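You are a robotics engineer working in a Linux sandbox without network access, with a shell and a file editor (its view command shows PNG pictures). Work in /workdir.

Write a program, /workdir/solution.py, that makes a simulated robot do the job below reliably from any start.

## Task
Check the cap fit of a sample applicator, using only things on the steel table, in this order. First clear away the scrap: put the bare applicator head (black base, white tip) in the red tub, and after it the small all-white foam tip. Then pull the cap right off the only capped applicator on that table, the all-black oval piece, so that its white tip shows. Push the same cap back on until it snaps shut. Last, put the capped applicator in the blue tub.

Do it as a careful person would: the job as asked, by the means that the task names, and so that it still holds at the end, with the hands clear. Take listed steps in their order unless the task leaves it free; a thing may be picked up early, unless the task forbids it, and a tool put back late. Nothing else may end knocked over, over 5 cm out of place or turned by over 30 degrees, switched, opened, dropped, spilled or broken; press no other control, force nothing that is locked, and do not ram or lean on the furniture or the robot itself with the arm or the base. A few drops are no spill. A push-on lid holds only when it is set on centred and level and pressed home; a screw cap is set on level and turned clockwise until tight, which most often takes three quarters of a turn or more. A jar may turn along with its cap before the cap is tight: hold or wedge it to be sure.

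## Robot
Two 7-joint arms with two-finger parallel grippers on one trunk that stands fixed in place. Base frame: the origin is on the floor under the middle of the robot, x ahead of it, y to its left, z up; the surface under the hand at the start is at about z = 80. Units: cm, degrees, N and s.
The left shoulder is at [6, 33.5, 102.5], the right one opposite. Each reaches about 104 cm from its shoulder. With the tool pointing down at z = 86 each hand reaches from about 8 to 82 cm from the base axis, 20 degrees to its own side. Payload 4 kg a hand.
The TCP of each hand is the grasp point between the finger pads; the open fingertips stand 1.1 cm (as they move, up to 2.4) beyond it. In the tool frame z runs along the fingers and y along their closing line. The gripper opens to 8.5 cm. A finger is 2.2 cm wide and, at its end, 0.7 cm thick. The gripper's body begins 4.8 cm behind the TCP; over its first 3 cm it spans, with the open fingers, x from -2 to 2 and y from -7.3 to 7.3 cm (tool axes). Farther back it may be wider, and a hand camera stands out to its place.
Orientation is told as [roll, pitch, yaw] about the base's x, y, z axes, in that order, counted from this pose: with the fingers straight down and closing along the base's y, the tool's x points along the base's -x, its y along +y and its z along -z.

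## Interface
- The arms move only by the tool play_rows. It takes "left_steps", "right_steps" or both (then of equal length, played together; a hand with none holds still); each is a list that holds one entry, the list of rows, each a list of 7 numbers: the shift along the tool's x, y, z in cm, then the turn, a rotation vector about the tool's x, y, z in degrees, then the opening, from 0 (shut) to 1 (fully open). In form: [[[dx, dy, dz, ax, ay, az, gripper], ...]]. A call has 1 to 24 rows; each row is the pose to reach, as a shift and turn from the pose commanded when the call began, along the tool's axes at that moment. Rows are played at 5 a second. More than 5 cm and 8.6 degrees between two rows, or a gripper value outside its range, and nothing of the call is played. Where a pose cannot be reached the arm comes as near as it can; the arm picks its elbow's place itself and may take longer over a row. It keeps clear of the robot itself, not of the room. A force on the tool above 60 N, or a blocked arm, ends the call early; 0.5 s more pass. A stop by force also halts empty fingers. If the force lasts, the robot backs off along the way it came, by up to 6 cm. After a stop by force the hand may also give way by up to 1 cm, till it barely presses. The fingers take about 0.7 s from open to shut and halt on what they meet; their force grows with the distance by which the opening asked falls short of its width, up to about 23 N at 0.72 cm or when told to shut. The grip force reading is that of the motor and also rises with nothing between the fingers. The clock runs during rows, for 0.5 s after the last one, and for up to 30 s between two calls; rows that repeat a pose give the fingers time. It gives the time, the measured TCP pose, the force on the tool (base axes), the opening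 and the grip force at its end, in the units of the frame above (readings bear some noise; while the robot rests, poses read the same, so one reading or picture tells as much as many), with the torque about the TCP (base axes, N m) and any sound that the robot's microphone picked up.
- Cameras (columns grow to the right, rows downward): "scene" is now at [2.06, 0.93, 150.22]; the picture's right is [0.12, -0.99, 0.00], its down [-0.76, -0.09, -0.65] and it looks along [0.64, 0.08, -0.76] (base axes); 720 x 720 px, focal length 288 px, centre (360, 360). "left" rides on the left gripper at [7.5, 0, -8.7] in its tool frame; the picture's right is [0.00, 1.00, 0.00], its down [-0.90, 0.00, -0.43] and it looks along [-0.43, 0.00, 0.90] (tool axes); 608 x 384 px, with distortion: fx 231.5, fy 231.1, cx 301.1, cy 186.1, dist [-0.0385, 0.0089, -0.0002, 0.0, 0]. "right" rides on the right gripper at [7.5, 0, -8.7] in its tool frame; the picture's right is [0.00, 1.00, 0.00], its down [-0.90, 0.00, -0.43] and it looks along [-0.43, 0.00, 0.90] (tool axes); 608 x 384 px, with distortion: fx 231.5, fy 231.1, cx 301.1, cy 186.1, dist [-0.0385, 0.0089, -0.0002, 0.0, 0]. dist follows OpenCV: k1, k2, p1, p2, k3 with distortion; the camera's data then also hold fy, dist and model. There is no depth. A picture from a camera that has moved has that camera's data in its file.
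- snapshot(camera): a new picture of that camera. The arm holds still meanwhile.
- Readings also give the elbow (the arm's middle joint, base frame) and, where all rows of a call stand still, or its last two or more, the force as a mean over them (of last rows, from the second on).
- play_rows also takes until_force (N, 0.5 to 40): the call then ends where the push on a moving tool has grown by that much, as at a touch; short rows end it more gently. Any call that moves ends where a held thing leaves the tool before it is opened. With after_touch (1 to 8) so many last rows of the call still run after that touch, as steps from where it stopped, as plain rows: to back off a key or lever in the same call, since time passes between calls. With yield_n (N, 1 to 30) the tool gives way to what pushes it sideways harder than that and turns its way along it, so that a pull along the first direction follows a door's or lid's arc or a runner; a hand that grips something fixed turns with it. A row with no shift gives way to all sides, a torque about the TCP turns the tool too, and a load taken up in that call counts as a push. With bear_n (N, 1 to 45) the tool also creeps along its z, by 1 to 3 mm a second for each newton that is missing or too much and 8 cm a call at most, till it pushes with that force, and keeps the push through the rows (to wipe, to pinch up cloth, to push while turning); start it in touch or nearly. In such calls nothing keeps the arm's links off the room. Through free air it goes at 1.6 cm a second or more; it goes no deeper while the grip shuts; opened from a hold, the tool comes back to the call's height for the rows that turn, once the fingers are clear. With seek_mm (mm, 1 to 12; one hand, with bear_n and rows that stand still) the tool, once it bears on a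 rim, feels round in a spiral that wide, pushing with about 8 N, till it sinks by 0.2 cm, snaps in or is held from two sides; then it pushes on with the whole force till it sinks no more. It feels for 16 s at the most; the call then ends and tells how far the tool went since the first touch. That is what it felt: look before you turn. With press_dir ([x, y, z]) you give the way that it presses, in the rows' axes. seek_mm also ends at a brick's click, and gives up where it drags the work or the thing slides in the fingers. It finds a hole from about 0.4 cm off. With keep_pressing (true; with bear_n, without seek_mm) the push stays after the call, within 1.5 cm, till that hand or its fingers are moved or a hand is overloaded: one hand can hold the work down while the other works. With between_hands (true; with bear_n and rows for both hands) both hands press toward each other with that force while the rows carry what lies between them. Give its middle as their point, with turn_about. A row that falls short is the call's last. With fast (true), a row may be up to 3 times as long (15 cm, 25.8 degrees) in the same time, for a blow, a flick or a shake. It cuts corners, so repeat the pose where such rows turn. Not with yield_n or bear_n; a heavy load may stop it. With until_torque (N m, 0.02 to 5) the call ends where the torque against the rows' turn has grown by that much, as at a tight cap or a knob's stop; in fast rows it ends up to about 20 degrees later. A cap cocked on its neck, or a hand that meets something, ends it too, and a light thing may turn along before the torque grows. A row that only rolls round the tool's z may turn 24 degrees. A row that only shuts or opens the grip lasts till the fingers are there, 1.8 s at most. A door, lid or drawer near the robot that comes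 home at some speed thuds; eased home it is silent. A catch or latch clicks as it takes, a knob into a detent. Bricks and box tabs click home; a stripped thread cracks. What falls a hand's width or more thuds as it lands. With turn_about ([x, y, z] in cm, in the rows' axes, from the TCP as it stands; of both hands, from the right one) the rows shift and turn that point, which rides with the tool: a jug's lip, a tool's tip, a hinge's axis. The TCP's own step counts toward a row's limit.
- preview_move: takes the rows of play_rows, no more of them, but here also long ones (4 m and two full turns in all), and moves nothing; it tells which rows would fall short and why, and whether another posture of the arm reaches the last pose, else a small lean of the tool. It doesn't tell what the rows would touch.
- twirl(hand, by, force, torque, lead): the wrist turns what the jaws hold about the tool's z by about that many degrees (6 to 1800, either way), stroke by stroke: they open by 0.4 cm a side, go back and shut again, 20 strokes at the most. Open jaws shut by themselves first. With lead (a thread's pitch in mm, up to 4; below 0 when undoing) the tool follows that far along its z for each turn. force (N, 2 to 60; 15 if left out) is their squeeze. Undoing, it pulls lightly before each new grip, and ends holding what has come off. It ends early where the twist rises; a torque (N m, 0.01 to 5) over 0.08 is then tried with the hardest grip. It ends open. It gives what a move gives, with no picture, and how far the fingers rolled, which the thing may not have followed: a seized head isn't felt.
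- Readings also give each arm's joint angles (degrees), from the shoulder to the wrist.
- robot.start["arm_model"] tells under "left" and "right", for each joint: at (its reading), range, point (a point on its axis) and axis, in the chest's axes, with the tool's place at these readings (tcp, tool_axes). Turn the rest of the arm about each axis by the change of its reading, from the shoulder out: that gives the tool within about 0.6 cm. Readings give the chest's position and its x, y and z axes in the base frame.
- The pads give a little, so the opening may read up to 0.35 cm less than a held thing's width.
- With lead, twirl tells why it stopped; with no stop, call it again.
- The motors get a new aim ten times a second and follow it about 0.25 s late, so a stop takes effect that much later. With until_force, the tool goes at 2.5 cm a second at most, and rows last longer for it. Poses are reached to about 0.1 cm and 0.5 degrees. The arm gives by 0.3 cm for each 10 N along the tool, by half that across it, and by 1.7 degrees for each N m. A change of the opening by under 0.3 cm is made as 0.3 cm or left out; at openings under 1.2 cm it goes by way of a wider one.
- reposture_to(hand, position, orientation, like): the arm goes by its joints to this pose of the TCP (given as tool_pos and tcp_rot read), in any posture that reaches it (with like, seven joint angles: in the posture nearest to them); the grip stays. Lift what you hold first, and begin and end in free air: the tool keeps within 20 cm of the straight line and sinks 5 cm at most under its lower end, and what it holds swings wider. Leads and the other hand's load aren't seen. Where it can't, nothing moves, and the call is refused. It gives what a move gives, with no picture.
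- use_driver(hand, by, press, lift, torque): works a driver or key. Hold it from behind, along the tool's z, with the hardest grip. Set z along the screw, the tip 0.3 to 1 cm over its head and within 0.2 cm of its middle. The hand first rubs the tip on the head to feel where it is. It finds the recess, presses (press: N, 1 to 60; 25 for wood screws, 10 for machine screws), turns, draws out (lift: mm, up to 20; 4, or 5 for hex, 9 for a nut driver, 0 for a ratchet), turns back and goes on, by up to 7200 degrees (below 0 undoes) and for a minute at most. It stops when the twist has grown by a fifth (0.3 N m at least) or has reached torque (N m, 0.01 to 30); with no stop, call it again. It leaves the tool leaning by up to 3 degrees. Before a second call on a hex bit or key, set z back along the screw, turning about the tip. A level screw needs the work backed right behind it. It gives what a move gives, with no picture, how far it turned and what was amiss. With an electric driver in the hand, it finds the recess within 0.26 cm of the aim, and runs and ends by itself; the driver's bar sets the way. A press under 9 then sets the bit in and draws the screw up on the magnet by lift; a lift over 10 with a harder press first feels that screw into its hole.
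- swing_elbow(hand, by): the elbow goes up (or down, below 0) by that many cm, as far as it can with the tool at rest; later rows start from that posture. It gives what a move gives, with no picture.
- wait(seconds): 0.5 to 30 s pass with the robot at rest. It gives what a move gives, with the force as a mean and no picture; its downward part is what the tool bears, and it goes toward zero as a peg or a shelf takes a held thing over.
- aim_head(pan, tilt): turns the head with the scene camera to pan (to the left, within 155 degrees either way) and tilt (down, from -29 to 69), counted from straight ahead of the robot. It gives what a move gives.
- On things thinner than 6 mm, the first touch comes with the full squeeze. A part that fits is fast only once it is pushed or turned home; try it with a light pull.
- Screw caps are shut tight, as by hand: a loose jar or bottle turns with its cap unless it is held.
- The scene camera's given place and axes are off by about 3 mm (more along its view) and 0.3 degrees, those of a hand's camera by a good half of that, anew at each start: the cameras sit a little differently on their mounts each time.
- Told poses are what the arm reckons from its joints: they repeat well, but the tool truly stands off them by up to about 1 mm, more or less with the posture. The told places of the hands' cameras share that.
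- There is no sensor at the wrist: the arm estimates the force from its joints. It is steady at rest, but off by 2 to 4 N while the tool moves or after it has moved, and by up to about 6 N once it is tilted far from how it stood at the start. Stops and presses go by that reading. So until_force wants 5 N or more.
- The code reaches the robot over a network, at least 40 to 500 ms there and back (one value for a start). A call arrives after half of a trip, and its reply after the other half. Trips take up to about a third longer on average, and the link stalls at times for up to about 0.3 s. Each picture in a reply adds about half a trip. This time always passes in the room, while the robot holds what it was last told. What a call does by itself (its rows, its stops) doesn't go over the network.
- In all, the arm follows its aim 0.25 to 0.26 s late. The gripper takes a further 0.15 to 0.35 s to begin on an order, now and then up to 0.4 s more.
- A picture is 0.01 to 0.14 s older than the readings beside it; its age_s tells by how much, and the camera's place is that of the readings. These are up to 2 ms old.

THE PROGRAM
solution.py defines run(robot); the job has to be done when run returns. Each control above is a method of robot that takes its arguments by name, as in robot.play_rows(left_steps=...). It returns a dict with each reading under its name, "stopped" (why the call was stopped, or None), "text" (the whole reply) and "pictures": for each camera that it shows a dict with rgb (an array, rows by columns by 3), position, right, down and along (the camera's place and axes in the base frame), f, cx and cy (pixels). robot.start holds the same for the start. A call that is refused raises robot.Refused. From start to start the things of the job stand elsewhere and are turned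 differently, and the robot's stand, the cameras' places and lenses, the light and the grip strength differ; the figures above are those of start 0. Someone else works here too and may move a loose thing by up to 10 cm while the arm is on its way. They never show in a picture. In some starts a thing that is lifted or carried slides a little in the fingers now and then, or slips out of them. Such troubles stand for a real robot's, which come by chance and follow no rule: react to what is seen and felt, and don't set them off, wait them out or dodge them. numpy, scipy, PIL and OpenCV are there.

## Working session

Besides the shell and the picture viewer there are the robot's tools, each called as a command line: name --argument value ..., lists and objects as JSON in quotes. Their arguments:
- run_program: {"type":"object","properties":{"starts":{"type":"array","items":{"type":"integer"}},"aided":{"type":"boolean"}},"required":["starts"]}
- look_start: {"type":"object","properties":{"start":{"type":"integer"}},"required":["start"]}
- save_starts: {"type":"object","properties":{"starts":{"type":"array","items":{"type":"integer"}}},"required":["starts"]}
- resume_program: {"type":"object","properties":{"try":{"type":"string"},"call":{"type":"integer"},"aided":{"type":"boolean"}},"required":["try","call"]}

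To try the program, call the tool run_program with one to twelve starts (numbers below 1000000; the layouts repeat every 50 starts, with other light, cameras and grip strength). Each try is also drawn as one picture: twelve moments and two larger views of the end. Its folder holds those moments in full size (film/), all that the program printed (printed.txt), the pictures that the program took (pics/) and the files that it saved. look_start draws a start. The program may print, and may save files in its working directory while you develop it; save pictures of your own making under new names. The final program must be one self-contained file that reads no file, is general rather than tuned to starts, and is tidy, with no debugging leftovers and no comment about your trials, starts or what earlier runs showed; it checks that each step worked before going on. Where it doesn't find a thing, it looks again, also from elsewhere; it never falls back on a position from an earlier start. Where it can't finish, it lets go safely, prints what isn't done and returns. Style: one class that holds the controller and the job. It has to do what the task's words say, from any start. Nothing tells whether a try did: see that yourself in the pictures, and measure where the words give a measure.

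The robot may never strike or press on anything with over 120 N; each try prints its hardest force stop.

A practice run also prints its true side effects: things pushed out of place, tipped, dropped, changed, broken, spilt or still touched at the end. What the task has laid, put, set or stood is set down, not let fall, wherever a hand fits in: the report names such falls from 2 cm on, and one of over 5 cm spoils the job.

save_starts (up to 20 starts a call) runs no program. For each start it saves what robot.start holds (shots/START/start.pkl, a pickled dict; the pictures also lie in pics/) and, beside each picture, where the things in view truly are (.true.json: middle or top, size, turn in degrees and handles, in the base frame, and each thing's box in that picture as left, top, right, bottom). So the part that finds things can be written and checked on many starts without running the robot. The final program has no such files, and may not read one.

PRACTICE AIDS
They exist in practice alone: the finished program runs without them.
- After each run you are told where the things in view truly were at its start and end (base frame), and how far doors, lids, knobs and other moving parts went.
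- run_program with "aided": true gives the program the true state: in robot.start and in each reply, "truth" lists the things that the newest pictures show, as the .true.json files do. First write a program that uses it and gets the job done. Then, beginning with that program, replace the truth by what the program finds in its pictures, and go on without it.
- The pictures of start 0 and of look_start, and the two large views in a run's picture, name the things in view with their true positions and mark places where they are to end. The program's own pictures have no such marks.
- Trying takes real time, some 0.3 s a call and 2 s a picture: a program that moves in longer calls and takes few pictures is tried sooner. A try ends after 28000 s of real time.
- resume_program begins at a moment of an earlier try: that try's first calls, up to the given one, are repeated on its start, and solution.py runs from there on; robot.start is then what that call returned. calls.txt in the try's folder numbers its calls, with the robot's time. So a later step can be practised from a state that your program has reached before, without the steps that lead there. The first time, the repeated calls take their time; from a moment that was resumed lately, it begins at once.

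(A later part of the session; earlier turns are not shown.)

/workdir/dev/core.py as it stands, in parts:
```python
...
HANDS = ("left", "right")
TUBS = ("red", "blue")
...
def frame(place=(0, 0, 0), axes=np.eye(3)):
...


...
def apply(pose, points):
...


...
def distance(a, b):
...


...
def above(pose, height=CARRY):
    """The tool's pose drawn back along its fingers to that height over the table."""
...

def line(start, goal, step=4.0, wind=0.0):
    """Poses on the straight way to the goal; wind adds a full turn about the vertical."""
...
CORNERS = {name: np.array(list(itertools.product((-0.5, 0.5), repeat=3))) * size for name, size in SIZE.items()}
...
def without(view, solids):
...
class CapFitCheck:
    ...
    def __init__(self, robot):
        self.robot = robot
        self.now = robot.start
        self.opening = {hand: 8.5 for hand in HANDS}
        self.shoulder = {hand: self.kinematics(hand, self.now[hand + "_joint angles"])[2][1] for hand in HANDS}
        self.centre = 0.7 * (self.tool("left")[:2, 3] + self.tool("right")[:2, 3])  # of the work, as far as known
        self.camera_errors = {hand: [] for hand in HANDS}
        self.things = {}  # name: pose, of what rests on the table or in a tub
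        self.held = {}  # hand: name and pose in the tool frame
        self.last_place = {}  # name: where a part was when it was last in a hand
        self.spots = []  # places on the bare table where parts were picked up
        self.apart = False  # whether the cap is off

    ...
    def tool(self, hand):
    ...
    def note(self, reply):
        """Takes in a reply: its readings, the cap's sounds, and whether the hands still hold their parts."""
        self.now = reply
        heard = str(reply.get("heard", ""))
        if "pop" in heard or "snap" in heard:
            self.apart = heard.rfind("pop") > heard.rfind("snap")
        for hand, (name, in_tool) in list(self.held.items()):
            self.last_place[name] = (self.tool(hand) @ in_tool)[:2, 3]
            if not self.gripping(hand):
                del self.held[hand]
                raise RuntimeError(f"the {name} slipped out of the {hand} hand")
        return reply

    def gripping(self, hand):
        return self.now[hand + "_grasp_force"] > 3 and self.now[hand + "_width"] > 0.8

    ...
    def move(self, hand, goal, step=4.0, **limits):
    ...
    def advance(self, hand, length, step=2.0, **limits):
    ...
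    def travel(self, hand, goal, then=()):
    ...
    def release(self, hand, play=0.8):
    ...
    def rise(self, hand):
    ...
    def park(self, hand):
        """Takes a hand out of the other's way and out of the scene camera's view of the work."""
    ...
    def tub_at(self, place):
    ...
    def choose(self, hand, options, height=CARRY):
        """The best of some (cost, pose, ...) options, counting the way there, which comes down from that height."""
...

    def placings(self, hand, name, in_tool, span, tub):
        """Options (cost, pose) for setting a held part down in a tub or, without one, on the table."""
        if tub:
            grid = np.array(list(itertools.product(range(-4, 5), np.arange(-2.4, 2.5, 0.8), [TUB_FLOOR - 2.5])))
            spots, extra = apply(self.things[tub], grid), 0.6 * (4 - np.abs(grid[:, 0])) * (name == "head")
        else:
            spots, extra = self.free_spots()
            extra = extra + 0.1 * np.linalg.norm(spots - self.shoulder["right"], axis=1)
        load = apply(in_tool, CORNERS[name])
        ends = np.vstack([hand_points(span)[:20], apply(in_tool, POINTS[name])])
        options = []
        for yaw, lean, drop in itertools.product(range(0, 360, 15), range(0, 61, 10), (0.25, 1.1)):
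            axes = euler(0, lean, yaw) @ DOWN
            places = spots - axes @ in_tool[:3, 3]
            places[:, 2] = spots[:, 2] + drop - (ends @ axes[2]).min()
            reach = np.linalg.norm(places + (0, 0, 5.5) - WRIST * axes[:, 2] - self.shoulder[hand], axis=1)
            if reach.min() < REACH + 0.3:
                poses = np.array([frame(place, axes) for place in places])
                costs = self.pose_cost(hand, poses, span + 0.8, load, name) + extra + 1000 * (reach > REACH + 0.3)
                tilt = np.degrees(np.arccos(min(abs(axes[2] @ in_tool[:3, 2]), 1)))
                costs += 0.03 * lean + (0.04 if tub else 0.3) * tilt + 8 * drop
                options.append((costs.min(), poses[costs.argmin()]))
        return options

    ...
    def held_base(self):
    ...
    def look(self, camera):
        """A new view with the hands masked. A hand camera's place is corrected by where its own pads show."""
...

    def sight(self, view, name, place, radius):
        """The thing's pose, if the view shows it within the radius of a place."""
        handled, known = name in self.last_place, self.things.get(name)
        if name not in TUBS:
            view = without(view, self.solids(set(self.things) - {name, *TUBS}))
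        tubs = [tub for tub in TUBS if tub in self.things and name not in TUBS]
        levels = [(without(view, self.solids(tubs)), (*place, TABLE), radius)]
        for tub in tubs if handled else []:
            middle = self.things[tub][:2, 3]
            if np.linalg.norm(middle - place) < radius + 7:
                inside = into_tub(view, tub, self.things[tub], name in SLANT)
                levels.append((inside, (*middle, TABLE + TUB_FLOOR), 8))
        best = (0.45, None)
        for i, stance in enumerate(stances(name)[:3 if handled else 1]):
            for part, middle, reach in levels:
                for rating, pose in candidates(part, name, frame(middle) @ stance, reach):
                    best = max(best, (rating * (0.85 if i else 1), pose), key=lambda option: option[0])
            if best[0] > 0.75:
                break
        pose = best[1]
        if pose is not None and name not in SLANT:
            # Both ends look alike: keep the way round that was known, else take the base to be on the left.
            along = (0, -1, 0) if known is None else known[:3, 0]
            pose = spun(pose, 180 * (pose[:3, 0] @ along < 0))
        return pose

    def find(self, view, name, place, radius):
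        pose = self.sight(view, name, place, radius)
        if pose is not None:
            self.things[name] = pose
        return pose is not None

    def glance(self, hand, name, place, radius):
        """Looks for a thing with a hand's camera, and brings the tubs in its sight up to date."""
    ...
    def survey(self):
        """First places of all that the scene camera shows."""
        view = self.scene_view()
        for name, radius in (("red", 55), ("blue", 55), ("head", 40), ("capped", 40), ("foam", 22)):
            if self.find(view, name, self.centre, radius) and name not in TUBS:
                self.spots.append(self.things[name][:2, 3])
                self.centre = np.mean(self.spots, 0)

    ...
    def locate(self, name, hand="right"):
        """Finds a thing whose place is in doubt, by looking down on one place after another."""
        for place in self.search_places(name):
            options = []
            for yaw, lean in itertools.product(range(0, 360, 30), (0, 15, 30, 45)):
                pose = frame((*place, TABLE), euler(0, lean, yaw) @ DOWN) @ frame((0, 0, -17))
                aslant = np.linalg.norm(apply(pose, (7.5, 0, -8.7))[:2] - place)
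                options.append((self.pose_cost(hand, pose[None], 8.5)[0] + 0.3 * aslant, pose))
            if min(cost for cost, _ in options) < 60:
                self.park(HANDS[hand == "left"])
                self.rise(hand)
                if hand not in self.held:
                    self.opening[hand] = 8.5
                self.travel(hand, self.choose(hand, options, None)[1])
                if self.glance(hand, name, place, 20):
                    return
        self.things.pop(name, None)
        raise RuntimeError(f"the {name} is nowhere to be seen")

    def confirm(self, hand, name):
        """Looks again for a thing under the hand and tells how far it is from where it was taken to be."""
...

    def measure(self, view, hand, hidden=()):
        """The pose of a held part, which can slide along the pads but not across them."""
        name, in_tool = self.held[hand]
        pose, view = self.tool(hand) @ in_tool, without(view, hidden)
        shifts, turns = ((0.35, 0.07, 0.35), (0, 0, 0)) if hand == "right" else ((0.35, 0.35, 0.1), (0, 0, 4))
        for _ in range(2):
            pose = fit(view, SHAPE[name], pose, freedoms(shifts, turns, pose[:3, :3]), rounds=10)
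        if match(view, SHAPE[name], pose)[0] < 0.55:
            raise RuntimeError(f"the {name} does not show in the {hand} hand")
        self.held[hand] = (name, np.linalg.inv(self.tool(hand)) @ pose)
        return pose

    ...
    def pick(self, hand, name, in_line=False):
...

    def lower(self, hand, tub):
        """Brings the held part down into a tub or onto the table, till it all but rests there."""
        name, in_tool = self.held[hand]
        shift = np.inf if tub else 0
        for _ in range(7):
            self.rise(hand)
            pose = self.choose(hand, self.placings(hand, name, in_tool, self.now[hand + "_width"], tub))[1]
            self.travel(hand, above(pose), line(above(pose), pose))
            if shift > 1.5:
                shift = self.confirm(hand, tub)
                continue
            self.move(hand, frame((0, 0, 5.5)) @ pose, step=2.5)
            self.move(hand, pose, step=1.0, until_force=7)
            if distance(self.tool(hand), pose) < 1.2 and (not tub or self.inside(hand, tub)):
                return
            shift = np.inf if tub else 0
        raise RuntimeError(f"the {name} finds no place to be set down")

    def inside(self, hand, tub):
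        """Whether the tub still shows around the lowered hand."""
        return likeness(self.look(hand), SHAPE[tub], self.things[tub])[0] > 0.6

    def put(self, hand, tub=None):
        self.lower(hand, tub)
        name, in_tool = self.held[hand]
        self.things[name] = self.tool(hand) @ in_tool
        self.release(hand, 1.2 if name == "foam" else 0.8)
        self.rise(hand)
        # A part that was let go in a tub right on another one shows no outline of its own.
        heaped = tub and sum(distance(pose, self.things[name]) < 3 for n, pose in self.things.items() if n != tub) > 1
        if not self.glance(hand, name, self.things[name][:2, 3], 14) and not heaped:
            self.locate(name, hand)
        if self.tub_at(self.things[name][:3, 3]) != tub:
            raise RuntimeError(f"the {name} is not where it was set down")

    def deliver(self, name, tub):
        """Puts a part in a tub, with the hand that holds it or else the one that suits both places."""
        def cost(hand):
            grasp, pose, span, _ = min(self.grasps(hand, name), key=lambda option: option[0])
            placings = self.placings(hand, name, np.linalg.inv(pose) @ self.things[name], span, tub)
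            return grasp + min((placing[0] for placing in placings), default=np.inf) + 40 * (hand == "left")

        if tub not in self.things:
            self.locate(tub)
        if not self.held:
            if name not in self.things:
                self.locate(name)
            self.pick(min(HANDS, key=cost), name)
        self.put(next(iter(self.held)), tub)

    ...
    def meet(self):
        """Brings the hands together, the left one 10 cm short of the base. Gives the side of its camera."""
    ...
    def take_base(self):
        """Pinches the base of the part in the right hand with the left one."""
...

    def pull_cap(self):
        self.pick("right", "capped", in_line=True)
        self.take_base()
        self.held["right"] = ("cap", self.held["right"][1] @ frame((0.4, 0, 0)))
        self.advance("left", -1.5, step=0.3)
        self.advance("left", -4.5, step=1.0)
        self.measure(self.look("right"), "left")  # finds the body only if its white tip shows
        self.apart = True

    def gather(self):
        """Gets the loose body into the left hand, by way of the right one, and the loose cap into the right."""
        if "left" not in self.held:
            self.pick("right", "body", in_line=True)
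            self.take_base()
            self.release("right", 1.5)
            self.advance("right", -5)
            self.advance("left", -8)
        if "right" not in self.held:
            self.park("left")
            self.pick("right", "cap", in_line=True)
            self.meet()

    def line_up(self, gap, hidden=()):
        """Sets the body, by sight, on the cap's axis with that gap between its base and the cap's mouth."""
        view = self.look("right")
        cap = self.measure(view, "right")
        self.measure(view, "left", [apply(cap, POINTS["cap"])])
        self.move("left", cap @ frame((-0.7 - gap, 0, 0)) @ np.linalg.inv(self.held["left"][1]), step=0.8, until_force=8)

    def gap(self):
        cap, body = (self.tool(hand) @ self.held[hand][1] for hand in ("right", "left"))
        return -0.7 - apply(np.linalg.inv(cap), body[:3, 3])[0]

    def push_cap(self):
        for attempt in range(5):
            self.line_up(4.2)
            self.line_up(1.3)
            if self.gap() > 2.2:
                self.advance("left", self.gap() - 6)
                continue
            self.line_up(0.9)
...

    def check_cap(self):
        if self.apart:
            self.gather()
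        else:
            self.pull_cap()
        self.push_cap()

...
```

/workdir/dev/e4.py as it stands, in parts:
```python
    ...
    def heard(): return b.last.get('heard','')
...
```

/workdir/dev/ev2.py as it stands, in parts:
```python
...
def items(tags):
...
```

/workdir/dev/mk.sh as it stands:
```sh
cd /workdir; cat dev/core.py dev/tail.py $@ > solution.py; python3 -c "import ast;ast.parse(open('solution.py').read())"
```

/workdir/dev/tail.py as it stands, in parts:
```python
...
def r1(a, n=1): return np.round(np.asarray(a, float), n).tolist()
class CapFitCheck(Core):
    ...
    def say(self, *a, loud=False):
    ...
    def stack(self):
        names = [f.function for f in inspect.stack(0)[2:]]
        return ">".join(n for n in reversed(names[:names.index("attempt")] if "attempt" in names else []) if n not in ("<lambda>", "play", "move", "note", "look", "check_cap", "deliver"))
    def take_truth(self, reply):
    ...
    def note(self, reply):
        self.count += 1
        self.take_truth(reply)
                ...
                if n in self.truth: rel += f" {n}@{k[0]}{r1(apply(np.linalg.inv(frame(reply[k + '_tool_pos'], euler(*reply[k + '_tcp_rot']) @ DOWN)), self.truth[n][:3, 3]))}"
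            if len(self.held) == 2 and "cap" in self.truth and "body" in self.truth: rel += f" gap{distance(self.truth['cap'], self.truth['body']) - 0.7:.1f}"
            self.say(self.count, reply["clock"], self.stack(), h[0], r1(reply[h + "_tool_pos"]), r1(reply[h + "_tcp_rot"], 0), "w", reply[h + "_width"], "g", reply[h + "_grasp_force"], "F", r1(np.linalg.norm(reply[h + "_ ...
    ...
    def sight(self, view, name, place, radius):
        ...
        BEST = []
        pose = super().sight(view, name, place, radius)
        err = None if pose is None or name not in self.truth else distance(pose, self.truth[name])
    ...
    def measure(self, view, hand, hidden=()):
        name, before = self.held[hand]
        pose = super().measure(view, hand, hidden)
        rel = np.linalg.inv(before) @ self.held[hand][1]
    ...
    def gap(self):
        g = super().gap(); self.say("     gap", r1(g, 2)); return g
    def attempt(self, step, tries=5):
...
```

View /workdir/view/a.png

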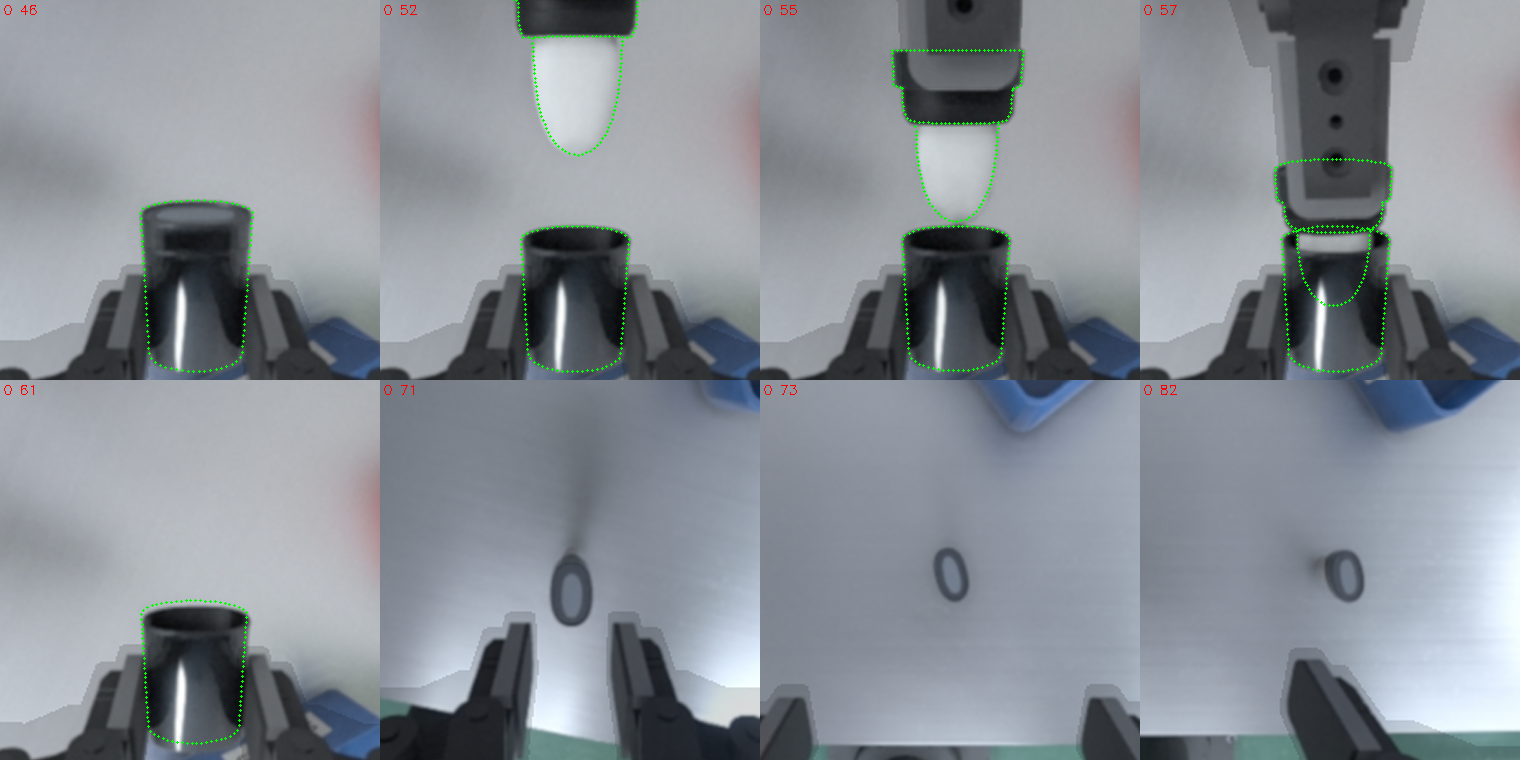

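```bash
cd /workdir && python3 - <<'E'
s=open('dev/core.py').read()
def rep(a,b,n=1):
    global s
    assert s.count(a)>=1,a
    s=s.replace(a,b)
def between(a,b,new):
    global s
    i=s.index(a); j=s.index(b,i); s=s[:i]+new+s[j:]
rep('''            self.apart = heard.rfind("pop") > heard.rfind("snap")
''','''            self.set_apart(heard.rfind("pop") > heard.rfind("snap"))
''')
rep('''    def gripping(self, hand):''','''    def set_apart(self, apart):
        self.apart = apart
        if self.holding("right") == ("capped" if apart else "cap"):
            in_tool = self.held["right"][1] @ frame((0.4 if apart else -0.4, 0, 0))
            self.held["right"] = ("cap" if apart else "capped", in_tool)

    def holding(self, hand):
        return self.held[hand][0] if hand in self.held else None

    def gripping(self, hand):''')
rep('best = (0.45, None)','best = (0.6 if name in TUBS else 0.45, None)')
rep('def placings(self, hand, name, in_tool, span, tub):','def placings(self, hand, name, in_tool, span, tub, blocked=()):')
rep('''        load = apply(in_tool, CORNERS[name])
''','''        for place in blocked:
            extra = extra + 8 * np.maximum(4 - np.linalg.norm(spots[:, :2] - place, axis=1), 0)
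        load = apply(in_tool, CORNERS[name])
''')
rep('''                tilt = np.degrees(np.arccos(min(abs(axes[2] @ in_tool[:3, 2]), 1)))
                costs += 0.03 * lean + (0.04 if tub else 0.3) * tilt + 8 * drop''','''                tilt = np.abs(axes[2] @ in_tool[:3, :2]) @ (1, 0.5)
                costs += 0.03 * lean + (2.5 if tub else 25) * tilt + 8 * drop''')
between('    def lower(','    def inside(','''    def lower(self, hand, tub=None):
        """Brings the held part down into a tub or onto the table, till it all but rests there."""
        name, in_tool = self.held[hand]
        shift, blocked = np.inf if tub else 0, []
        for _ in range(7):
            self.rise(hand)
            pose = self.choose(hand, self.placings(hand, name, in_tool, self.now[hand + "_width"], tub, blocked))[1]
            self.travel(hand, above(pose), line(above(pose), pose))
            if shift > 1.5:
                shift = self.confirm(hand, tub)
                continue
            self.move(hand, frame((0, 0, 5.5)) @ pose, step=2.5)
            self.move(hand, pose, step=1.0, until_force=7)
            if distance(self.tool(hand), pose) > 1.3:
                blocked.append((pose @ in_tool)[:2, 3])
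            elif not tub or self.inside(hand, tub):
                return
            shift = np.inf if tub else 0
        raise RuntimeError(f"the {name} finds no place to be set down")

''')
between('    def put(','    def deliver(','''    def let_go(self, hand):
        name, in_tool = self.held[hand]
        self.things[name] = self.tool(hand) @ in_tool
        self.release(hand, 1.2 if name == "foam" else 0.8)
        self.rise(hand)

    def put(self, hand, tub=None):
        name = self.holding(hand)
        self.park(HANDS[hand == "left"])
        self.lower(hand, tub)
        self.let_go(hand)
        # A part that was let go in a tub right on another one shows no outline of its own.
        heaped = tub and sum(distance(pose, self.things[name]) < 3 for n, pose in self.things.items() if n != tub) > 1
        if not self.glance(hand, name, self.things[name][:2, 3], 14) and not heaped:
            self.locate(name, hand)
        if self.tub_at(self.things[name][:3, 3]) != tub:
            raise RuntimeError(f"the {name} is not where it was set down")

''')
between('    def pull_cap(','    def check_cap(','''    def pull_cap(self):
        if "left" in self.held:
            self.held["left"] = ("capped", self.held["left"][1] @ frame((0.3, 0, 0)))
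            self.put("left")
        if "right" not in self.held:
            self.pick("right", "capped", in_line=True)
        self.take_base()
        self.advance("left", -1.5, step=0.3)
        self.advance("left", -4.0, step=1.0)
        self.measure(self.look("right"), "left")  # finds the body only if its white tip shows
        self.set_apart(True)

    def gather(self):
        """Gets the loose body into the left hand, by way of the right one, and the loose cap into the right."""
        if "left" not in self.held:
            if self.holding("right") == "cap":
                self.locate("body")
                self.put("right")
            if "right" not in self.held:
                self.pick("right", "body", in_line=True)
            self.take_base()
            self.release("right", 1.5)
            self.advance("right", -5)
            self.advance("left", -8)
        if "right" not in self.held:
            self.pick("right", "cap", in_line=True)
            self.meet()

    def gap(self):
        """How far the body still is from home in the cap."""
        home = self.tool("right") @ self.held_base()
        return 2.2 - (np.linalg.inv(home) @ self.tool("left") @ self.held["left"][1])[0, 3]

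    def line_up(self, gap, step, **limits):
        """Brings the body onto the cap's axis, that far from home."""
        body = self.tool("right") @ self.held_base() @ frame((2.2 - gap, 0, 0))
        self.move("left", body @ np.linalg.inv(self.held["left"][1]), step, **limits)

    def push_cap(self):
        for _ in range(5):
            for gap in (5.0, 4.2):
                self.line_up(gap, 2.0)
                view = self.look("right")
                for hand in HANDS:
                    self.measure(view, hand)
            self.line_up(3.7, 1.0)
            self.line_up(-0.6, 0.4, until_force=8)
            for _ in range(10):
                if not self.apart or self.gap() > 0.45 or np.linalg.norm(self.now["left_contact_force"]) > 27:
                    break
                self.advance("left", 0.35, step=0.2)
            if not self.apart:
                break
            self.advance("left", self.gap() - 5, step=1.0)
        else:
            raise RuntimeError("the cap does not snap shut")
        self.release("left", 1.7)
        self.advance("left", -10)
        self.measure(self.look("right"), "right")

''')
rep('''    def measure(self, view, hand, hidden=()):''','''    def measure(self, view, hand):''')
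rep('''pose, view = self.tool(hand) @ in_tool, without(view, hidden)''','''pose = self.tool(hand) @ in_tool''')
rep('''                self.park(HANDS[hand == "left"])
                self.put(hand)

    def attempt''','''                self.park(HANDS[hand == "left"])
                self.lower(hand)
                self.let_go(hand)

    def attempt''')
open('dev/core.py','w').write(s)
s=open('dev/tail.py').read()
rep('def measure(self, view, hand, hidden=()):','def measure(self, view, hand):'); rep('super().measure(view, hand, hidden)','super().measure(view, hand)'); rep('without(view, hidden)','view')
rep('"<lambda>", "play"','"<lambda>", "logged", "snapshot", "play"')
open('dev/tail.py','w').write(s)
E
sh dev/mk.sh
```

```text
(no output)
```

run_program --starts '[0,6,16]' --aided true

```text
start 0: the program ran to its end; ended at 160 s after 81 calls; force stops 0; side effects: none; picture: runs/014_start0/film.png
truly, at the start (base frame, cm): applicator head middle [57.0, 9.8, 80.7], turned 0.0 degrees; reject tub middle [81.6, 12.8, 82.5], turned 57.0 degrees; spare white tip middle [63.0, 3.0, 80.6], turned 0.0 degrees; capped applicator middle [57.0, -10.2, 80.9], turned 0.0 degrees; sample tub middle [73.4, -13.9, 82.5], turned 38.0 degrees; black cap middle [57.0, -10.9, 80.9], turned 0.0 degrees
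truly, at the end (base frame, cm): applicator head middle [80.3, 10.6, 81.1], turned -33.0 degrees; reject tub middle [81.6, 12.8, 82.5], turned 57.0 degrees; spare white tip middle [84.8, 13.2, 81.0], turned -82.0 degrees; capped applicator middle [73.4, -14.1, 81.3], turned -136.0 degrees; sample tub middle [73.4, -13.9, 82.5], turned 38.0 degrees; empty tray middle [65.6, -58.0, 80.7], turned -90.0 degrees
truly, parts that move: inspection lamp switch slides from 0 (shut) to 2 (open) mm: -0 at the start, -0 to -0 on the way, -0 at the end
calls 81 pics 19 cpu 22 apart False seam [2.42]

start 6: the program ran to its end; ended at 160 s after 84 calls; force stops 0; side effects: none; picture: runs/014_start6/film.png
truly, at the start (base frame, cm): applicator head middle [54.3, -33.4, 80.7], turned -45.0 degrees; reject tub middle [72.9, -47.6, 82.5], turned -117.0 degrees; spare white tip middle [53.7, -42.4, 80.6], turned -45.0 degrees; capped applicator middle [40.2, -47.5, 80.9], turned -45.0 degrees; sample tub middle [38.1, -66.1, 82.5], turned -68.0 degrees; black cap middle [39.7, -48.0, 80.9], turned -45.0 degrees; spray bottle trigger middle [67.4, -66.4, 102.5], turned to -0.0 degrees (shut 0.0, open 20.0)
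truly, at the end (base frame, cm): applicator head middle [72.5, -47.2, 81.1], turned -120.0 degrees; reject tub middle [72.9, -47.6, 82.5], turned -117.0 degrees; spare white tip middle [72.9, -51.5, 81.0], turned -160.0 degrees; capped applicator middle [38.5, -65.8, 81.3], turned -60.0 degrees; sample tub middle [38.1, -66.1, 82.5], turned -68.0 degrees; black cap middle [37.8, -66.1, 81.3], turned -60.0 degrees; empty tray middle [12.4, -87.4, 80.7], turned -135.0 degrees; ink pad middle [48.1, -90.5, 80.8], turned -45.0 degrees
truly, parts that move: spray bottle trigger turns from 0 (shut) to 20 (open) degrees: -0 at the start, -0 to -0 on the way, -0 at the end; inspection lamp switch slides from 0 (shut) to 2 (open) mm: -0 at the start, -0 to -0 on the way, -0 at the end
calls 84 pics 21 cpu 31 apart False seam [1.73]

start 16: the program ran to its end; ended at 164 s after 81 calls; force stops 0; side effects: none; picture: runs/014_start16/film.png
truly, at the start (base frame, cm): applicator head middle [57.0, 4.8, 80.7], turned 0.0 degrees; reject tub middle [51.9, -5.9, 82.5], turned 176.0 degrees; spare white tip middle [63.0, -2.0, 80.6], turned 0.0 degrees; capped applicator middle [57.0, -15.2, 80.9], turned 0.0 degrees; sample tub middle [75.3, -24.6, 82.5], turned -158.0 degrees; black cap middle [57.0, -15.9, 80.9], turned 0.0 degrees
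truly, at the end (base frame, cm): applicator head middle [51.9, -6.0, 81.1], turned 1.0 degrees; reject tub middle [51.9, -5.9, 82.5], turned 176.0 degrees; spare white tip middle [47.7, -5.8, 81.0], turned -2.0 degrees; capped applicator middle [76.1, -25.7, 81.3], turned -150.0 degrees; sample tub middle [75.3, -24.6, 82.5], turned -158.0 degrees; empty tray middle [65.6, -63.0, 80.7], turned -90.0 degrees
truly, parts that move: spray bottle trigger turns from 0 (shut) to 20 (open) degrees: -0 at the start, -0 to -0 on the way, -0 at the end; inspection lamp switch slides from 0 (shut) to 2 (open) mm: -0 at the start, -0 to -0 on the way, -0 at the end
7.1      sight foam ([52.5, -14.2, 80.6], -79, 'up', [-0.1, 0.0, 1.0]) ratings [0.5, 0.08, 0.03] err 16.11 #4
50.3      sight foam None ratings [0.29, 0.21, 0.15] err None #21
calls 81 pics 21 cpu 42 apart False seam [2.07]
```

```bash
cd /workdir && python3 - <<'E'
s=open('dev/core.py').read()
def rep(a,b,n=1):
    global s
    assert s.count(a)>=1,a
    s=s.replace(a,b)
rep('def sight(self, view, name, place, radius):','def sight(self, view, name, place, radius, least=0.45):')
rep('best = (0.6 if name in TUBS else 0.45, None)','best = (0.6 if name in TUBS else least, None)')
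rep('''    def find(self, view, name, place, radius):
        pose = self.sight(view, name, place, radius)''','''    def find(self, view, name, place, radius, least=0.45):
        pose = self.sight(view, name, place, radius, least)''')
rep('if self.find(view, name, self.centre, radius) and','if self.find(view, name, self.centre, radius, 0.62) and')
rep('# places on the bare table where parts were picked up','# places on the bare table where the parts first lay')
open('dev/core.py','w').write(s)
s=open('dev/tail.py').read()
rep('def sight(self, view, name, place, radius):','def sight(self, view, name, place, radius, least=0.45):'); rep('super().sight(view, name, place, radius)','super().sight(view, name, place, radius, least)')
rep('self.say("     gap", r1(g, 2)); return g','return g')
rep('''- 0.7:.1f}"''','''- 0.7:.1f}/{self.gap():.2f}"''')
open('dev/tail.py','w').write(s)
E
sh dev/mk.sh; for s in 0 6; do grep -A100 'pull_cap>advance' runs/014_start$s/trace.txt | grep -v 'look\|^     gap' | sed 's/\.0\([],]\)/\1/g' | cut -c1-190 | head -21 | tail -19; done
```

```text
     measure body [-0.09, 0.05, -0.09] yaw -1.3 match [0.9, 0.69] err [-0.04, -0.02, 0.08]
53 108.7 push_cap>line_up l [52.6, 3.7, 88.7] [87, 25, -150] w 1.84 g 22.8 F 2.0  cap@r[0.5, 0, 1.6] body@l[0, 0, 3.9] gap4.9  
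     measure body [0.02, -0.04, -0.04] yaw -0.1 match [0.93, 0.69] err [-0.07, 0.04, 0.17]
     measure cap [0.02, -0, 0.01] yaw 0.0 match [0.79, 0.6] err [-0.18, 0.02, 0.16]
55 110.2 push_cap>line_up l [53, 3.1, 88.7] [87, 25, -150] w 1.84 g 23.4 F 1.0  cap@r[0.5, 0, 1.6] body@l[0.1, 0, 3.9] gap4.1  
     measure body [0.06, 0.03, 0.03] yaw 0.1 match [0.9, 0.68] err [-0.1, 0.04, 0.15]
     measure cap [0.01, 0.05, -0] yaw 0.0 match [0.8, 0.6] err [-0.19, -0.02, 0.16]
57 111.7 push_cap>line_up l [53.2, 2.6, 88.6] [87, 25, -150] w 1.84 g 23.0 F 1.9  cap@r[0.5, 0, 1.6] body@l[0.1, 0, 3.9] gap3.6  
58 115.0 push_cap>line_up l [55.2, -0.8, 88.4] [87, 25, -150] w 1.84 g 22.8 F 2.4  cap@r[0.5, 0.1, 1.6] body@l[0.1, 0, 3.9] gap0.1  stopped in row 11 (left hand): the force on the tool chang
59 116.2 push_cap>advance r [57.4, -5.8, 89.7] [25, 3, -60] w 3.08 g 22.7 F 1.9  cap@r[0.4, 0, 1.7] body@l[0.1, 0, 3.8] gap0.2  
60 117.4 push_cap>advance l [55.5, -1.2, 88.4] [87, 25, -150] w 1.84 g 23.0 F 8.0  cap@r[0.5, 0, 1.6] body@l[0, -0, 3.8] gap0.2  
61 118.6 push_cap>advance r [57.7, -6.2, 89.6] [25, 3, -61] w 3.08 g 22.5 F 7.1  cap@r[0.5, -0, 1.6] body@l[0, -0, 3.9] gap0.1  
62 119.8 push_cap>advance l [55.8, -1.6, 88.3] [87, 25, -150] w 1.84 g 22.4 F 13.8  cap@r[0.5, -0, 1.5] body@l[0.1, 0, 3.8] gap0.2  
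63 120.9 push_cap>advance l [55.9, -1.8, 88.3] [87, 25, -150] w 1.84 g 23.0 F 14.7  cap@r[0.4, 0, 1.6] body@l[0, 0.1, 3.8] gap0.1  
64 122.1 push_cap>advance l [56, -2, 88.3] [87, 25, -150] w 1.84 g 22.9 F 17.7  cap@r[0.5, 0.1, 1.6] body@l[0, 0.1, 3.8] gap0.0 snap 
65 123.5 push_cap>release>grip l [56.4, -2.6, 88.4] [87, 25, -150] w 3.56 g 0.2 F 1.0  capped@r[0.9, -0, 1.6]  
66 125.5 push_cap>advance l [51.2, 6, 88.8] [87, 25, -150] w 3.56 g 0.1 F 1.2  capped@r[0.9, -0, 1.6]  
     measure capped [-0.09, -0.04, 0.04] yaw 0.0 match [0.83, 0.64] err [-0.12, -0.02, 0.09]
68 126.9 put>park>rise l [51.1, 6, 90.5] [87, 25, -150] w 3.56 g 0.0 F 2.4  capped@r[0.9, -0, 1.6]  
     measure body [-0.05, -0.03, -0.01] yaw -0.5 match [0.97, 0.7] err [-0.09, -0.07, 0.03]
58 115.4 push_cap>line_up l [41.4, -39.5, 88.9] [86, 25, -166] w 1.84 g 26.0 F 3.7  cap@r[0.4, 0, 1.4] body@l[-0.1, 0.1, 3.9] gap5.0  
     measure body [0.03, -0.06, -0.07] yaw -0.1 match [0.98, 0.7] err [-0.08, -0.05, 0.05]
     measure cap [-0.07, 0.02, 0.07] yaw -0.0 match [1, 0.58] err [-0.08, -0.08, 0.02]
60 116.7 push_cap>line_up l [41.4, -40.3, 89] [87, 25, -166] w 1.84 g 26.3 F 4.0  cap@r[0.4, 0, 1.4] body@l[-0.1, 0.1, 3.9] gap4.2  
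     measure body [0.02, 0.04, 0.03] yaw 0.3 match [0.99, 0.69] err [-0.1, -0.01, 0.12]
     measure cap [0, 0, -0] yaw -0.0 match [1, 0.58] err [-0.08, -0.08, 0.03]
62 117.8 push_cap>line_up l [41.8, -40.7, 88.9] [87, 25, -166] w 1.84 g 26.2 F 3.2  cap@r[0.4, 0, 1.4] body@l[-0.1, 0, 3.9] gap3.7  
63 120.9 push_cap>line_up l [42.6, -44.6, 88.7] [86, 25, -167] w 1.84 g 25.5 F 3.9  cap@r[0.4, 0, 1.5] body@l[-0.1, 0, 3.9] gap0.1  stopped in row 11 (left hand): the force on the tool chang
64 121.9 push_cap>advance l [42.7, -44.8, 88.7] [86, 25, -167] w 1.84 g 25.8 F 5.8  cap@r[0.4, -0, 1.5] body@l[-0.1, -0, 3.8] gap0.1  
65 122.9 push_cap>advance l [42.8, -45, 88.7] [86, 25, -167] w 1.84 g 25.3 F 9.7  cap@r[0.4, 0, 1.5] body@l[-0.1, 0, 3.9] gap0.1  
66 123.9 push_cap>advance l [42.8, -45.2, 88.6] [86, 25, -167] w 1.84 g 25.7 F 12.8  cap@r[0.4, -0, 1.4] body@l[-0, 0, 3.9] gap0.1  
67 124.9 push_cap>advance l [42.9, -45.4, 88.6] [86, 25, -167] w 1.84 g 26.2 F 15.8  cap@r[0.3, 0, 1.5] body@l[-0.1, 0.1, 3.9] gap0.1  
68 125.9 push_cap>advance l [43, -45.6, 88.6] [86, 25, -167] w 1.84 g 25.5 F 18.3  cap@r[0.4, 0, 1.4] body@l[-0.1, 0.1, 3.9] gap0.0 snap 
69 127.1 push_cap>release>grip l [43, -46.3, 88.6] [86, 25, -166] w 3.55 g 0.1 F 2.7  capped@r[0.7, -0, 1.5]  
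70 128.8 push_cap>advance l [40.5, -36.6, 89.2] [86, 25, -166] w 3.55 g 0.0 F 3.6  capped@r[0.7, -0, 1.5]  
     measure capped [0, -0.02, -0.02] yaw 0.0 match [0.98, 0.63] err [-0.04, -0.08, 0.01]
72 129.9 put>park>rise l [40.4, -36.6, 90.5] [86, 25, -166] w 3.55 g 0.1 F 3.5  capped@r[0.7, 0, 1.5]  
73 136.5 put>park>travel l [42.1, 27.2, 106.7] [0, 0, 180] w 3.55 g 0.0 F 2.4  capped@r[0.7, -0, 1.5]  
```

run_program --starts '[52,63,65,98,109,113,128,130,146,121,119,104]' --aided true

```text
start 52: the program ran to its end; ended at 153 s after 82 calls; force stops 0; side effects: none; picture: runs/015_start52/film.png
truly, at the start (base frame, cm): applicator head middle [67.0, 4.8, 80.7], turned 0.0 degrees; reject tub middle [91.3, 4.6, 82.5], turned 21.0 degrees; spare white tip middle [73.0, -2.0, 80.6], turned 0.0 degrees; capped applicator middle [67.0, -15.2, 80.9], turned 0.0 degrees; sample tub middle [72.4, -31.1, 82.5], turned -27.0 degrees; black cap middle [67.0, -15.9, 80.9], turned 0.0 degrees
truly, at the end (base frame, cm): applicator head middle [88.6, 3.9, 81.1], turned -57.0 degrees; reject tub middle [91.3, 4.6, 82.5], turned 21.0 degrees; spare white tip middle [93.1, 6.0, 81.0], turned -54.0 degrees; capped applicator middle [72.5, -30.7, 81.3], turned -30.0 degrees; sample tub middle [72.4, -31.1, 82.5], turned -27.0 degrees
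truly, parts that move: inspection lamp switch slides from 0 (shut) to 2 (open) mm: -0 at the start, -0 to -0 on the way, -0 at the end
calls 82 pics 19 cpu 22 apart False seam [3.33]

start 63: the program ran to its end; ended at 188 s after 82 calls; force stops 0; side effects: none; picture: runs/015_start63/film.png
truly, at the start (base frame, cm): applicator head middle [67.0, 9.8, 80.7], turned 0.0 degrees; reject tub middle [92.4, 8.1, 82.5], turned 11.0 degrees; spare white tip middle [73.0, 3.0, 80.6], turned 0.0 degrees; capped applicator middle [67.0, -10.2, 80.9], turned 0.0 degrees; sample tub middle [85.5, -12.5, 82.5], turned 32.0 degrees; black cap middle [67.0, -10.9, 80.9], turned 0.0 degrees
truly, at the end (base frame, cm): applicator head middle [89.9, 8.4, 81.1], turned -58.0 degrees; reject tub middle [91.9, 7.8, 82.5], turned 11.0 degrees; spare white tip middle [89.2, 6.4, 81.3], turned -62.0 degrees; sample tub middle [85.5, -12.5, 82.5], turned 32.0 degrees
truly, parts that move: spray bottle trigger turns from 0 (shut) to 20 (open) degrees: -0 at the start, -0 to -0 on the way, -0 at the end; inspection lamp switch slides from 0 (shut) to 2 (open) mm: -0 at the start, -0 to -0 on the way, -0 at the end
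calls 82 pics 19 cpu 23 apart False seam [1.46]

start 65: the program ran to its end; ended at 163 s after 80 calls; force stops 0; side effects: none; picture: runs/015_start65/film.png
truly, at the start (base frame, cm): applicator head middle [57.9, -36.9, 80.7], turned -45.0 degrees; reject tub middle [73.3, -52.3, 82.5], turned -62.0 degrees; spare white tip middle [57.3, -46.0, 80.6], turned -45.0 degrees; capped applicator middle [43.7, -51.1, 80.9], turned -45.0 degrees; sample tub middle [48.0, -68.8, 82.5], turned -52.0 degrees; black cap middle [43.2, -51.6, 80.9], turned -45.0 degrees; spray bottle trigger middle [70.9, -70.0, 102.5], turned to -0.0 degrees (shut 0.0, open 20.0); spray bottle middle [68.3, -72.5, 93.5], turned -135.0 degrees; inspection lamp plug middle [87.5, -73.4, 97.0], turned -135.0 degrees; ink pad middle [51.6, -94.1, 80.8], turned -45.0 degrees
truly, at the end (base frame, cm): applicator head middle [73.5, -50.8, 81.1], turned 120.0 degrees; reject tub middle [73.3, -52.3, 82.5], turned -62.0 degrees; spare white tip middle [76.9, -54.6, 81.0], turned -81.0 degrees; capped applicator middle [47.5, -69.0, 81.3], turned 135.0 degrees; sample tub middle [48.0, -68.8, 82.5], turned -52.0 degrees; black cap middle [48.1, -68.4, 81.3], turned 135.0 degrees; empty tray middle [16.0, -90.9, 80.7], turned -135.0 degrees
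truly, parts that move: spray bottle trigger turns from 0 (shut) to 20 (open) degrees: -0 at the start, -0 to -0 on the way, -0 at the end; inspection lamp switch slides from 0 (shut) to 2 (open) mm: -0 at the start, -0 to -0 on the way, -0 at the end
calls 80 pics 19 cpu 35 apart False seam [1.89]

start 98: the program ran to its end; ended at 162 s after 84 calls; force stops 0; side effects: none; picture: runs/015_start98/film.png
truly, at the start (base frame, cm): applicator head middle [67.0, 4.8, 80.7], turned 0.0 degrees; reject tub middle [91.7, 10.6, 82.5], turned -6.0 degrees; spare white tip middle [73.0, -2.0, 80.6], turned 0.0 degrees; capped applicator middle [67.0, -15.2, 80.9], turned 0.0 degrees; sample tub middle [79.5, -27.4, 82.5], turned -62.0 degrees; black cap middle [67.0, -15.9, 80.9], turned 0.0 degrees
truly, at the end (base frame, cm): applicator head middle [88.7, 9.7, 81.1], turned -88.0 degrees; reject tub middle [91.7, 10.6, 82.5], turned -6.0 degrees; spare white tip middle [90.7, 12.3, 81.0], turned -79.0 degrees; capped applicator middle [79.1, -26.7, 81.3], turned -60.0 degrees; sample tub middle [79.5, -27.4, 82.5], turned -62.0 degrees
truly, parts that move: spray bottle trigger turns from 0 (shut) to 20 (open) degrees: -0 at the start, -0 to -0 on the way, -0 at the end; inspection lamp switch slides from 0 (shut) to 2 (open) mm: -0 at the start, -0 to -0 on the way, -0 at the end
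calls 84 pics 20 cpu 22 apart False seam [2.59]

start 109: the program ran to its end; ended at 150 s after 80 calls; force stops 0; side effects: none; picture: runs/015_start109/film.png
truly, at the start (base frame, cm): applicator head middle [67.0, 4.8, 80.7], turned 0.0 degrees; reject tub middle [93.5, 8.7, 82.5], turned -89.0 degrees; spare white tip middle [73.0, -2.0, 80.6], turned 0.0 degrees; capped applicator middle [67.0, -15.2, 80.9], turned 0.0 degrees; sample tub middle [84.9, -24.8, 82.5], turned -64.0 degrees; black cap middle [67.0, -15.9, 80.9], turned 0.0 degrees
truly, at the end (base frame, cm): applicator head middle [92.9, 6.1, 81.1], turned -81.0 degrees; reject tub middle [93.5, 8.6, 82.5], turned -89.0 degrees; spare white tip middle [94.1, 6.4, 82.8], turned -73.0 degrees; sample tub middle [84.9, -24.8, 82.5], turned -64.0 degrees
truly, parts that move: spray bottle trigger turns from 0 (shut) to 20 (open) degrees: -0 at the start, -0 to -0 on the way, -0 at the end; inspection lamp switch slides from 0 (shut) to 2 (open) mm: -0 at the start, -0 to -0 on the way, -0 at the end
64.1      sight foam ([96.0, 6.9, 81.0], 79, 'up', [-0.1, 0.0, 1.0]) ratings [1.0, 0.38, 0.3] err 2.71 #34
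calls 80 pics 19 cpu 20 apart False seam [2.2]

start 113: the program ran to its end; ended at 155 s after 84 calls; force stops 0; side effects: none; picture: runs/015_start113/film.png
truly, at the start (base frame, cm): applicator head middle [67.0, 9.8, 80.7], turned 0.0 degrees; reject tub middle [92.4, 8.1, 82.5], turned 11.0 degrees; spare white tip middle [73.0, 3.0, 80.6], turned 0.0 degrees; capped applicator middle [67.0, -10.2, 80.9], turned 0.0 degrees; sample tub middle [85.5, -12.5, 82.5], turned 32.0 degrees
truly, at the end (base frame, cm): applicator head middle [88.1, 7.1, 81.1], turned -78.0 degrees; reject tub middle [92.4, 8.1, 82.5], turned 11.0 degrees; spare white tip middle [92.2, 8.8, 81.0], turned -46.0 degrees; sample tub middle [85.5, -12.5, 82.5], turned 32.0 degrees
truly, parts that move: inspection lamp switch slides from 0 (shut) to 2 (open) mm: -0 at the start, -0 to -0 on the way, -0 at the end
calls 84 pics 19 cpu 22 apart False seam [1.43]

start 128: the program ran to its end; ended at 221 s after 95 calls; force stops 0; side effects: none; picture: runs/015_start128/film.png
truly, at the start (base frame, cm): applicator head middle [62.0, 4.8, 80.7], turned 0.0 degrees; reject tub middle [83.6, -5.7, 82.5], turned -93.0 degrees; spare white tip middle [68.0, -2.0, 80.6], turned 0.0 degrees; capped applicator middle [62.0, -15.2, 80.9], turned 0.0 degrees; sample tub middle [70.8, -21.3, 82.5], turned -89.0 degrees; black cap middle [62.0, -15.9, 80.9], turned 0.0 degrees
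truly, at the end (base frame, cm): applicator head middle [83.0, -5.2, 81.1], turned -92.0 degrees; reject tub middle [83.6, -5.7, 82.5], turned -93.0 degrees; spare white tip middle [86.0, -1.2, 81.0], turned -49.0 degrees; capped applicator middle [71.3, -21.5, 81.3], turned -90.0 degrees; sample tub middle [70.8, -21.3, 82.5], turned -89.0 degrees; empty tray middle [70.6, -63.0, 80.7], turned -90.0 degrees
truly, parts that move: spray bottle trigger turns from 0 (shut) to 20 (open) degrees: -0 at the start, -0 to -0 on the way, -0 at the end; inspection lamp switch slides from 0 (shut) to 2 (open) mm: -0 at the start, -0 to -0 on the way, -0 at the end
calls 95 pics 21 cpu 32 apart False seam [2.93]

start 130: the program ran to its end; ended at 207 s after 118 calls; force stops 0; side effects: none; picture: runs/015_start130/film.png
truly, at the start (base frame, cm): applicator head middle [62.0, 9.8, 80.7], turned 0.0 degrees; reject tub middle [77.4, 9.8, 82.5], turned -97.0 degrees; spare white tip middle [68.0, 3.0, 80.6], turned 0.0 degrees; capped applicator middle [62.0, -10.2, 80.9], turned 0.0 degrees; sample tub middle [76.6, -10.9, 82.5], turned 28.0 degrees; black cap middle [62.0, -10.9, 80.9], turned 0.0 degrees
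truly, at the end (base frame, cm): applicator head middle [78.1, 11.3, 81.1], turned -93.0 degrees; reject tub middle [77.4, 9.8, 82.5], turned -97.0 degrees; capped applicator middle [76.1, -11.9, 81.3], turned -149.0 degrees; sample tub middle [76.6, -10.9, 82.5], turned 28.0 degrees; empty tray middle [70.6, -58.0, 80.7], turned -90.0 degrees
truly, parts that move: spray bottle trigger turns from 0 (shut) to 20 (open) degrees: -0 at the start, -0 to -0 on the way, -0 at the end; inspection lamp switch slides from 0 (shut) to 2 (open) mm: -0 at the start, -0 to -0 on the way, -0 at the end
101.2      measure capped [0.24, 0.1, -0.51] yaw 0.0 match [0.77, 0.67] err [-0.06, -0.09, 0.58]
117.9      measure cap [-0.26, -0.04, 0.69] yaw 0.0 match [0.79, 0.6] err [-0.13, -0.1, 0.35]
149.2 TROUBLE the cap does not snap shut #88
154.1      measure cap [-0.24, 0.09, 0.65] yaw 0.0 match [0.99, 0.61] err [-0.02, -0.18, 0.2]
calls 118 pics 29 cpu 30 apart False seam [2.38]

start 146: the program ran to its end; ended at 163 s after 78 calls; force stops 0; side effects: none; picture: runs/015_start146/film.png
truly, at the start (base frame, cm): applicator head middle [54.3, -33.3, 80.7], turned -45.0 degrees; reject tub middle [63.1, -51.9, 82.5], turned 160.0 degrees; spare white tip middle [53.7, -42.4, 80.6], turned -45.0 degrees; capped applicator middle [40.2, -47.5, 80.9], turned -45.0 degrees; sample tub middle [47.0, -67.6, 82.5], turned -37.0 degrees; black cap middle [39.7, -48.0, 80.9], turned -45.0 degrees; spray bottle trigger middle [67.4, -66.4, 102.5], turned to -0.0 degrees (shut 0.0, open 20.0); spray bottle middle [64.8, -69.0, 93.5], turned -135.0 degrees
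truly, at the end (base frame, cm): applicator head middle [61.7, -52.4, 81.1], turned -30.0 degrees; reject tub middle [63.1, -51.9, 82.5], turned 160.0 degrees; spare white tip middle [65.8, -50.9, 81.0], turned 24.0 degrees; capped applicator middle [47.2, -67.4, 81.3], turned -30.0 degrees; sample tub middle [47.0, -67.6, 82.5], turned -37.0 degrees; black cap middle [46.9, -68.0, 81.3], turned -30.0 degrees; empty tray middle [12.5, -87.4, 80.7], turned -135.0 degrees; spray bottle trigger middle [67.4, -66.4, 102.5], turned to -0.0 degrees (shut 0.0, open 20.0); ink pad middle [48.1, -90.5, 80.8], turned -45.0 degrees; spray bottle middle [64.8, -69.0, 93.5], turned -135.0 degrees
truly, parts that move: spray bottle trigger turns from 0 (shut) to 20 (open) degrees: -0 at the start, -0 to -0 on the way, -0 at the end; inspection lamp switch slides from 0 (shut) to 2 (open) mm: -0 at the start, -0 to -0 on the way, -0 at the end
calls 78 pics 19 cpu 40 apart False seam [2.4]

start 121: the program ran to its end; ended at 187 s after 95 calls; force stops 0; side effects: none; picture: runs/015_start121/film.png
truly, at the start (base frame, cm): applicator head middle [57.0, 4.8, 80.7], turned 0.0 degrees; reject tub middle [77.7, 1.0, 82.5], turned 164.0 degrees; spare white tip middle [63.0, -2.0, 80.6], turned 0.0 degrees; capped applicator middle [57.0, -15.2, 80.9], turned 0.0 degrees; sample tub middle [69.3, -20.9, 82.5], turned 143.0 degrees; black cap middle [57.0, -15.9, 80.9], turned 0.0 degrees
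truly, at the end (base frame, cm): applicator head middle [76.8, 2.2, 81.1], turned 168.0 degrees; reject tub middle [77.7, 1.0, 82.5], turned 165.0 degrees; spare white tip middle [81.2, 2.5, 81.0], turned -50.0 degrees; capped applicator middle [69.5, -20.6, 81.3], turned -30.0 degrees; sample tub middle [69.3, -20.9, 82.5], turned 143.0 degrees; empty tray middle [65.6, -63.0, 80.7], turned -90.0 degrees
truly, parts that move: spray bottle trigger turns from 0 (shut) to 20 (open) degrees: -0 at the start, -0 to -0 on the way, -0 at the end; inspection lamp switch slides from 0 (shut) to 2 (open) mm: -0 at the start, -0 to -0 on the way, -0 at the end
calls 95 pics 21 cpu 37 apart False seam [2.2]

start 119: the program ran to its end; ended at 158 s after 82 calls; force stops 0; side effects: none; picture: runs/015_start119/film.png
truly, at the start (base frame, cm): applicator head middle [62.0, 4.8, 80.7], turned 0.0 degrees; reject tub middle [78.9, 8.6, 82.5], turned 176.0 degrees; spare white tip middle [68.0, -2.0, 80.6], turned 0.0 degrees; capped applicator middle [62.0, -15.2, 80.9], turned 0.0 degrees; sample tub middle [84.3, -13.3, 82.5], turned 97.0 degrees; black cap middle [62.0, -15.9, 80.9], turned 0.0 degrees
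truly, at the end (base frame, cm): applicator head middle [80.8, 10.0, 81.1], turned -38.0 degrees; reject tub middle [78.9, 8.6, 82.5], turned 176.0 degrees; spare white tip middle [77.5, 9.7, 81.0], turned -75.0 degrees; capped applicator middle [85.6, -13.2, 81.3], turned -91.0 degrees; sample tub middle [84.3, -13.3, 82.5], turned 97.0 degrees; empty tray middle [70.6, -63.0, 80.7], turned -90.0 degrees
truly, parts that move: spray bottle trigger turns from 0 (shut) to 20 (open) degrees: -0 at the start, -0 to -0 on the way, -0 at the end; inspection lamp switch slides from 0 (shut) to 2 (open) mm: -0 at the start, -0 to -0 on the way, -0 at the end
70.3      sight blue ([84.2, -12.6, 82.5], -81, 'up', [0.0, 0.0, 1.0]) ratings [0.67, 0.27] err 0.7 #35
calls 82 pics 19 cpu 27 apart False seam [2.07]

start 104: the program ran to its end; ended at 166 s after 82 calls; force stops 0; side effects: none; picture: runs/015_start104/film.png
truly, at the start (base frame, cm): applicator head middle [62.0, 9.8, 80.7], turned 0.0 degrees; reject tub middle [82.6, 14.6, 82.5], turned -89.0 degrees; spare white tip middle [68.0, 3.0, 80.6], turned 0.0 degrees; capped applicator middle [62.0, -10.2, 80.9], turned 0.0 degrees; sample tub middle [78.3, -8.3, 82.5], turned -114.0 degrees; black cap middle [62.0, -10.9, 80.9], turned 0.0 degrees
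truly, at the end (base frame, cm): applicator head middle [82.5, 14.5, 81.1], turned -76.0 degrees; reject tub middle [82.6, 14.6, 82.5], turned -89.0 degrees; spare white tip middle [85.1, 19.4, 81.0], turned -28.0 degrees; capped applicator middle [79.5, -9.0, 81.3], turned -104.0 degrees; sample tub middle [78.3, -8.3, 82.5], turned -114.0 degrees; empty tray middle [70.6, -58.0, 80.7], turned -90.0 degrees
truly, parts that move: spray bottle trigger turns from 0 (shut) to 20 (open) degrees: -0 at the start, -0 to -0 on the way, -0 at the end; inspection lamp switch slides from 0 (shut) to 2 (open) mm: -0 at the start, -0 to -0 on the way, -0 at the end
calls 82 pics 19 cpu 24 apart False seam [1.88]
```

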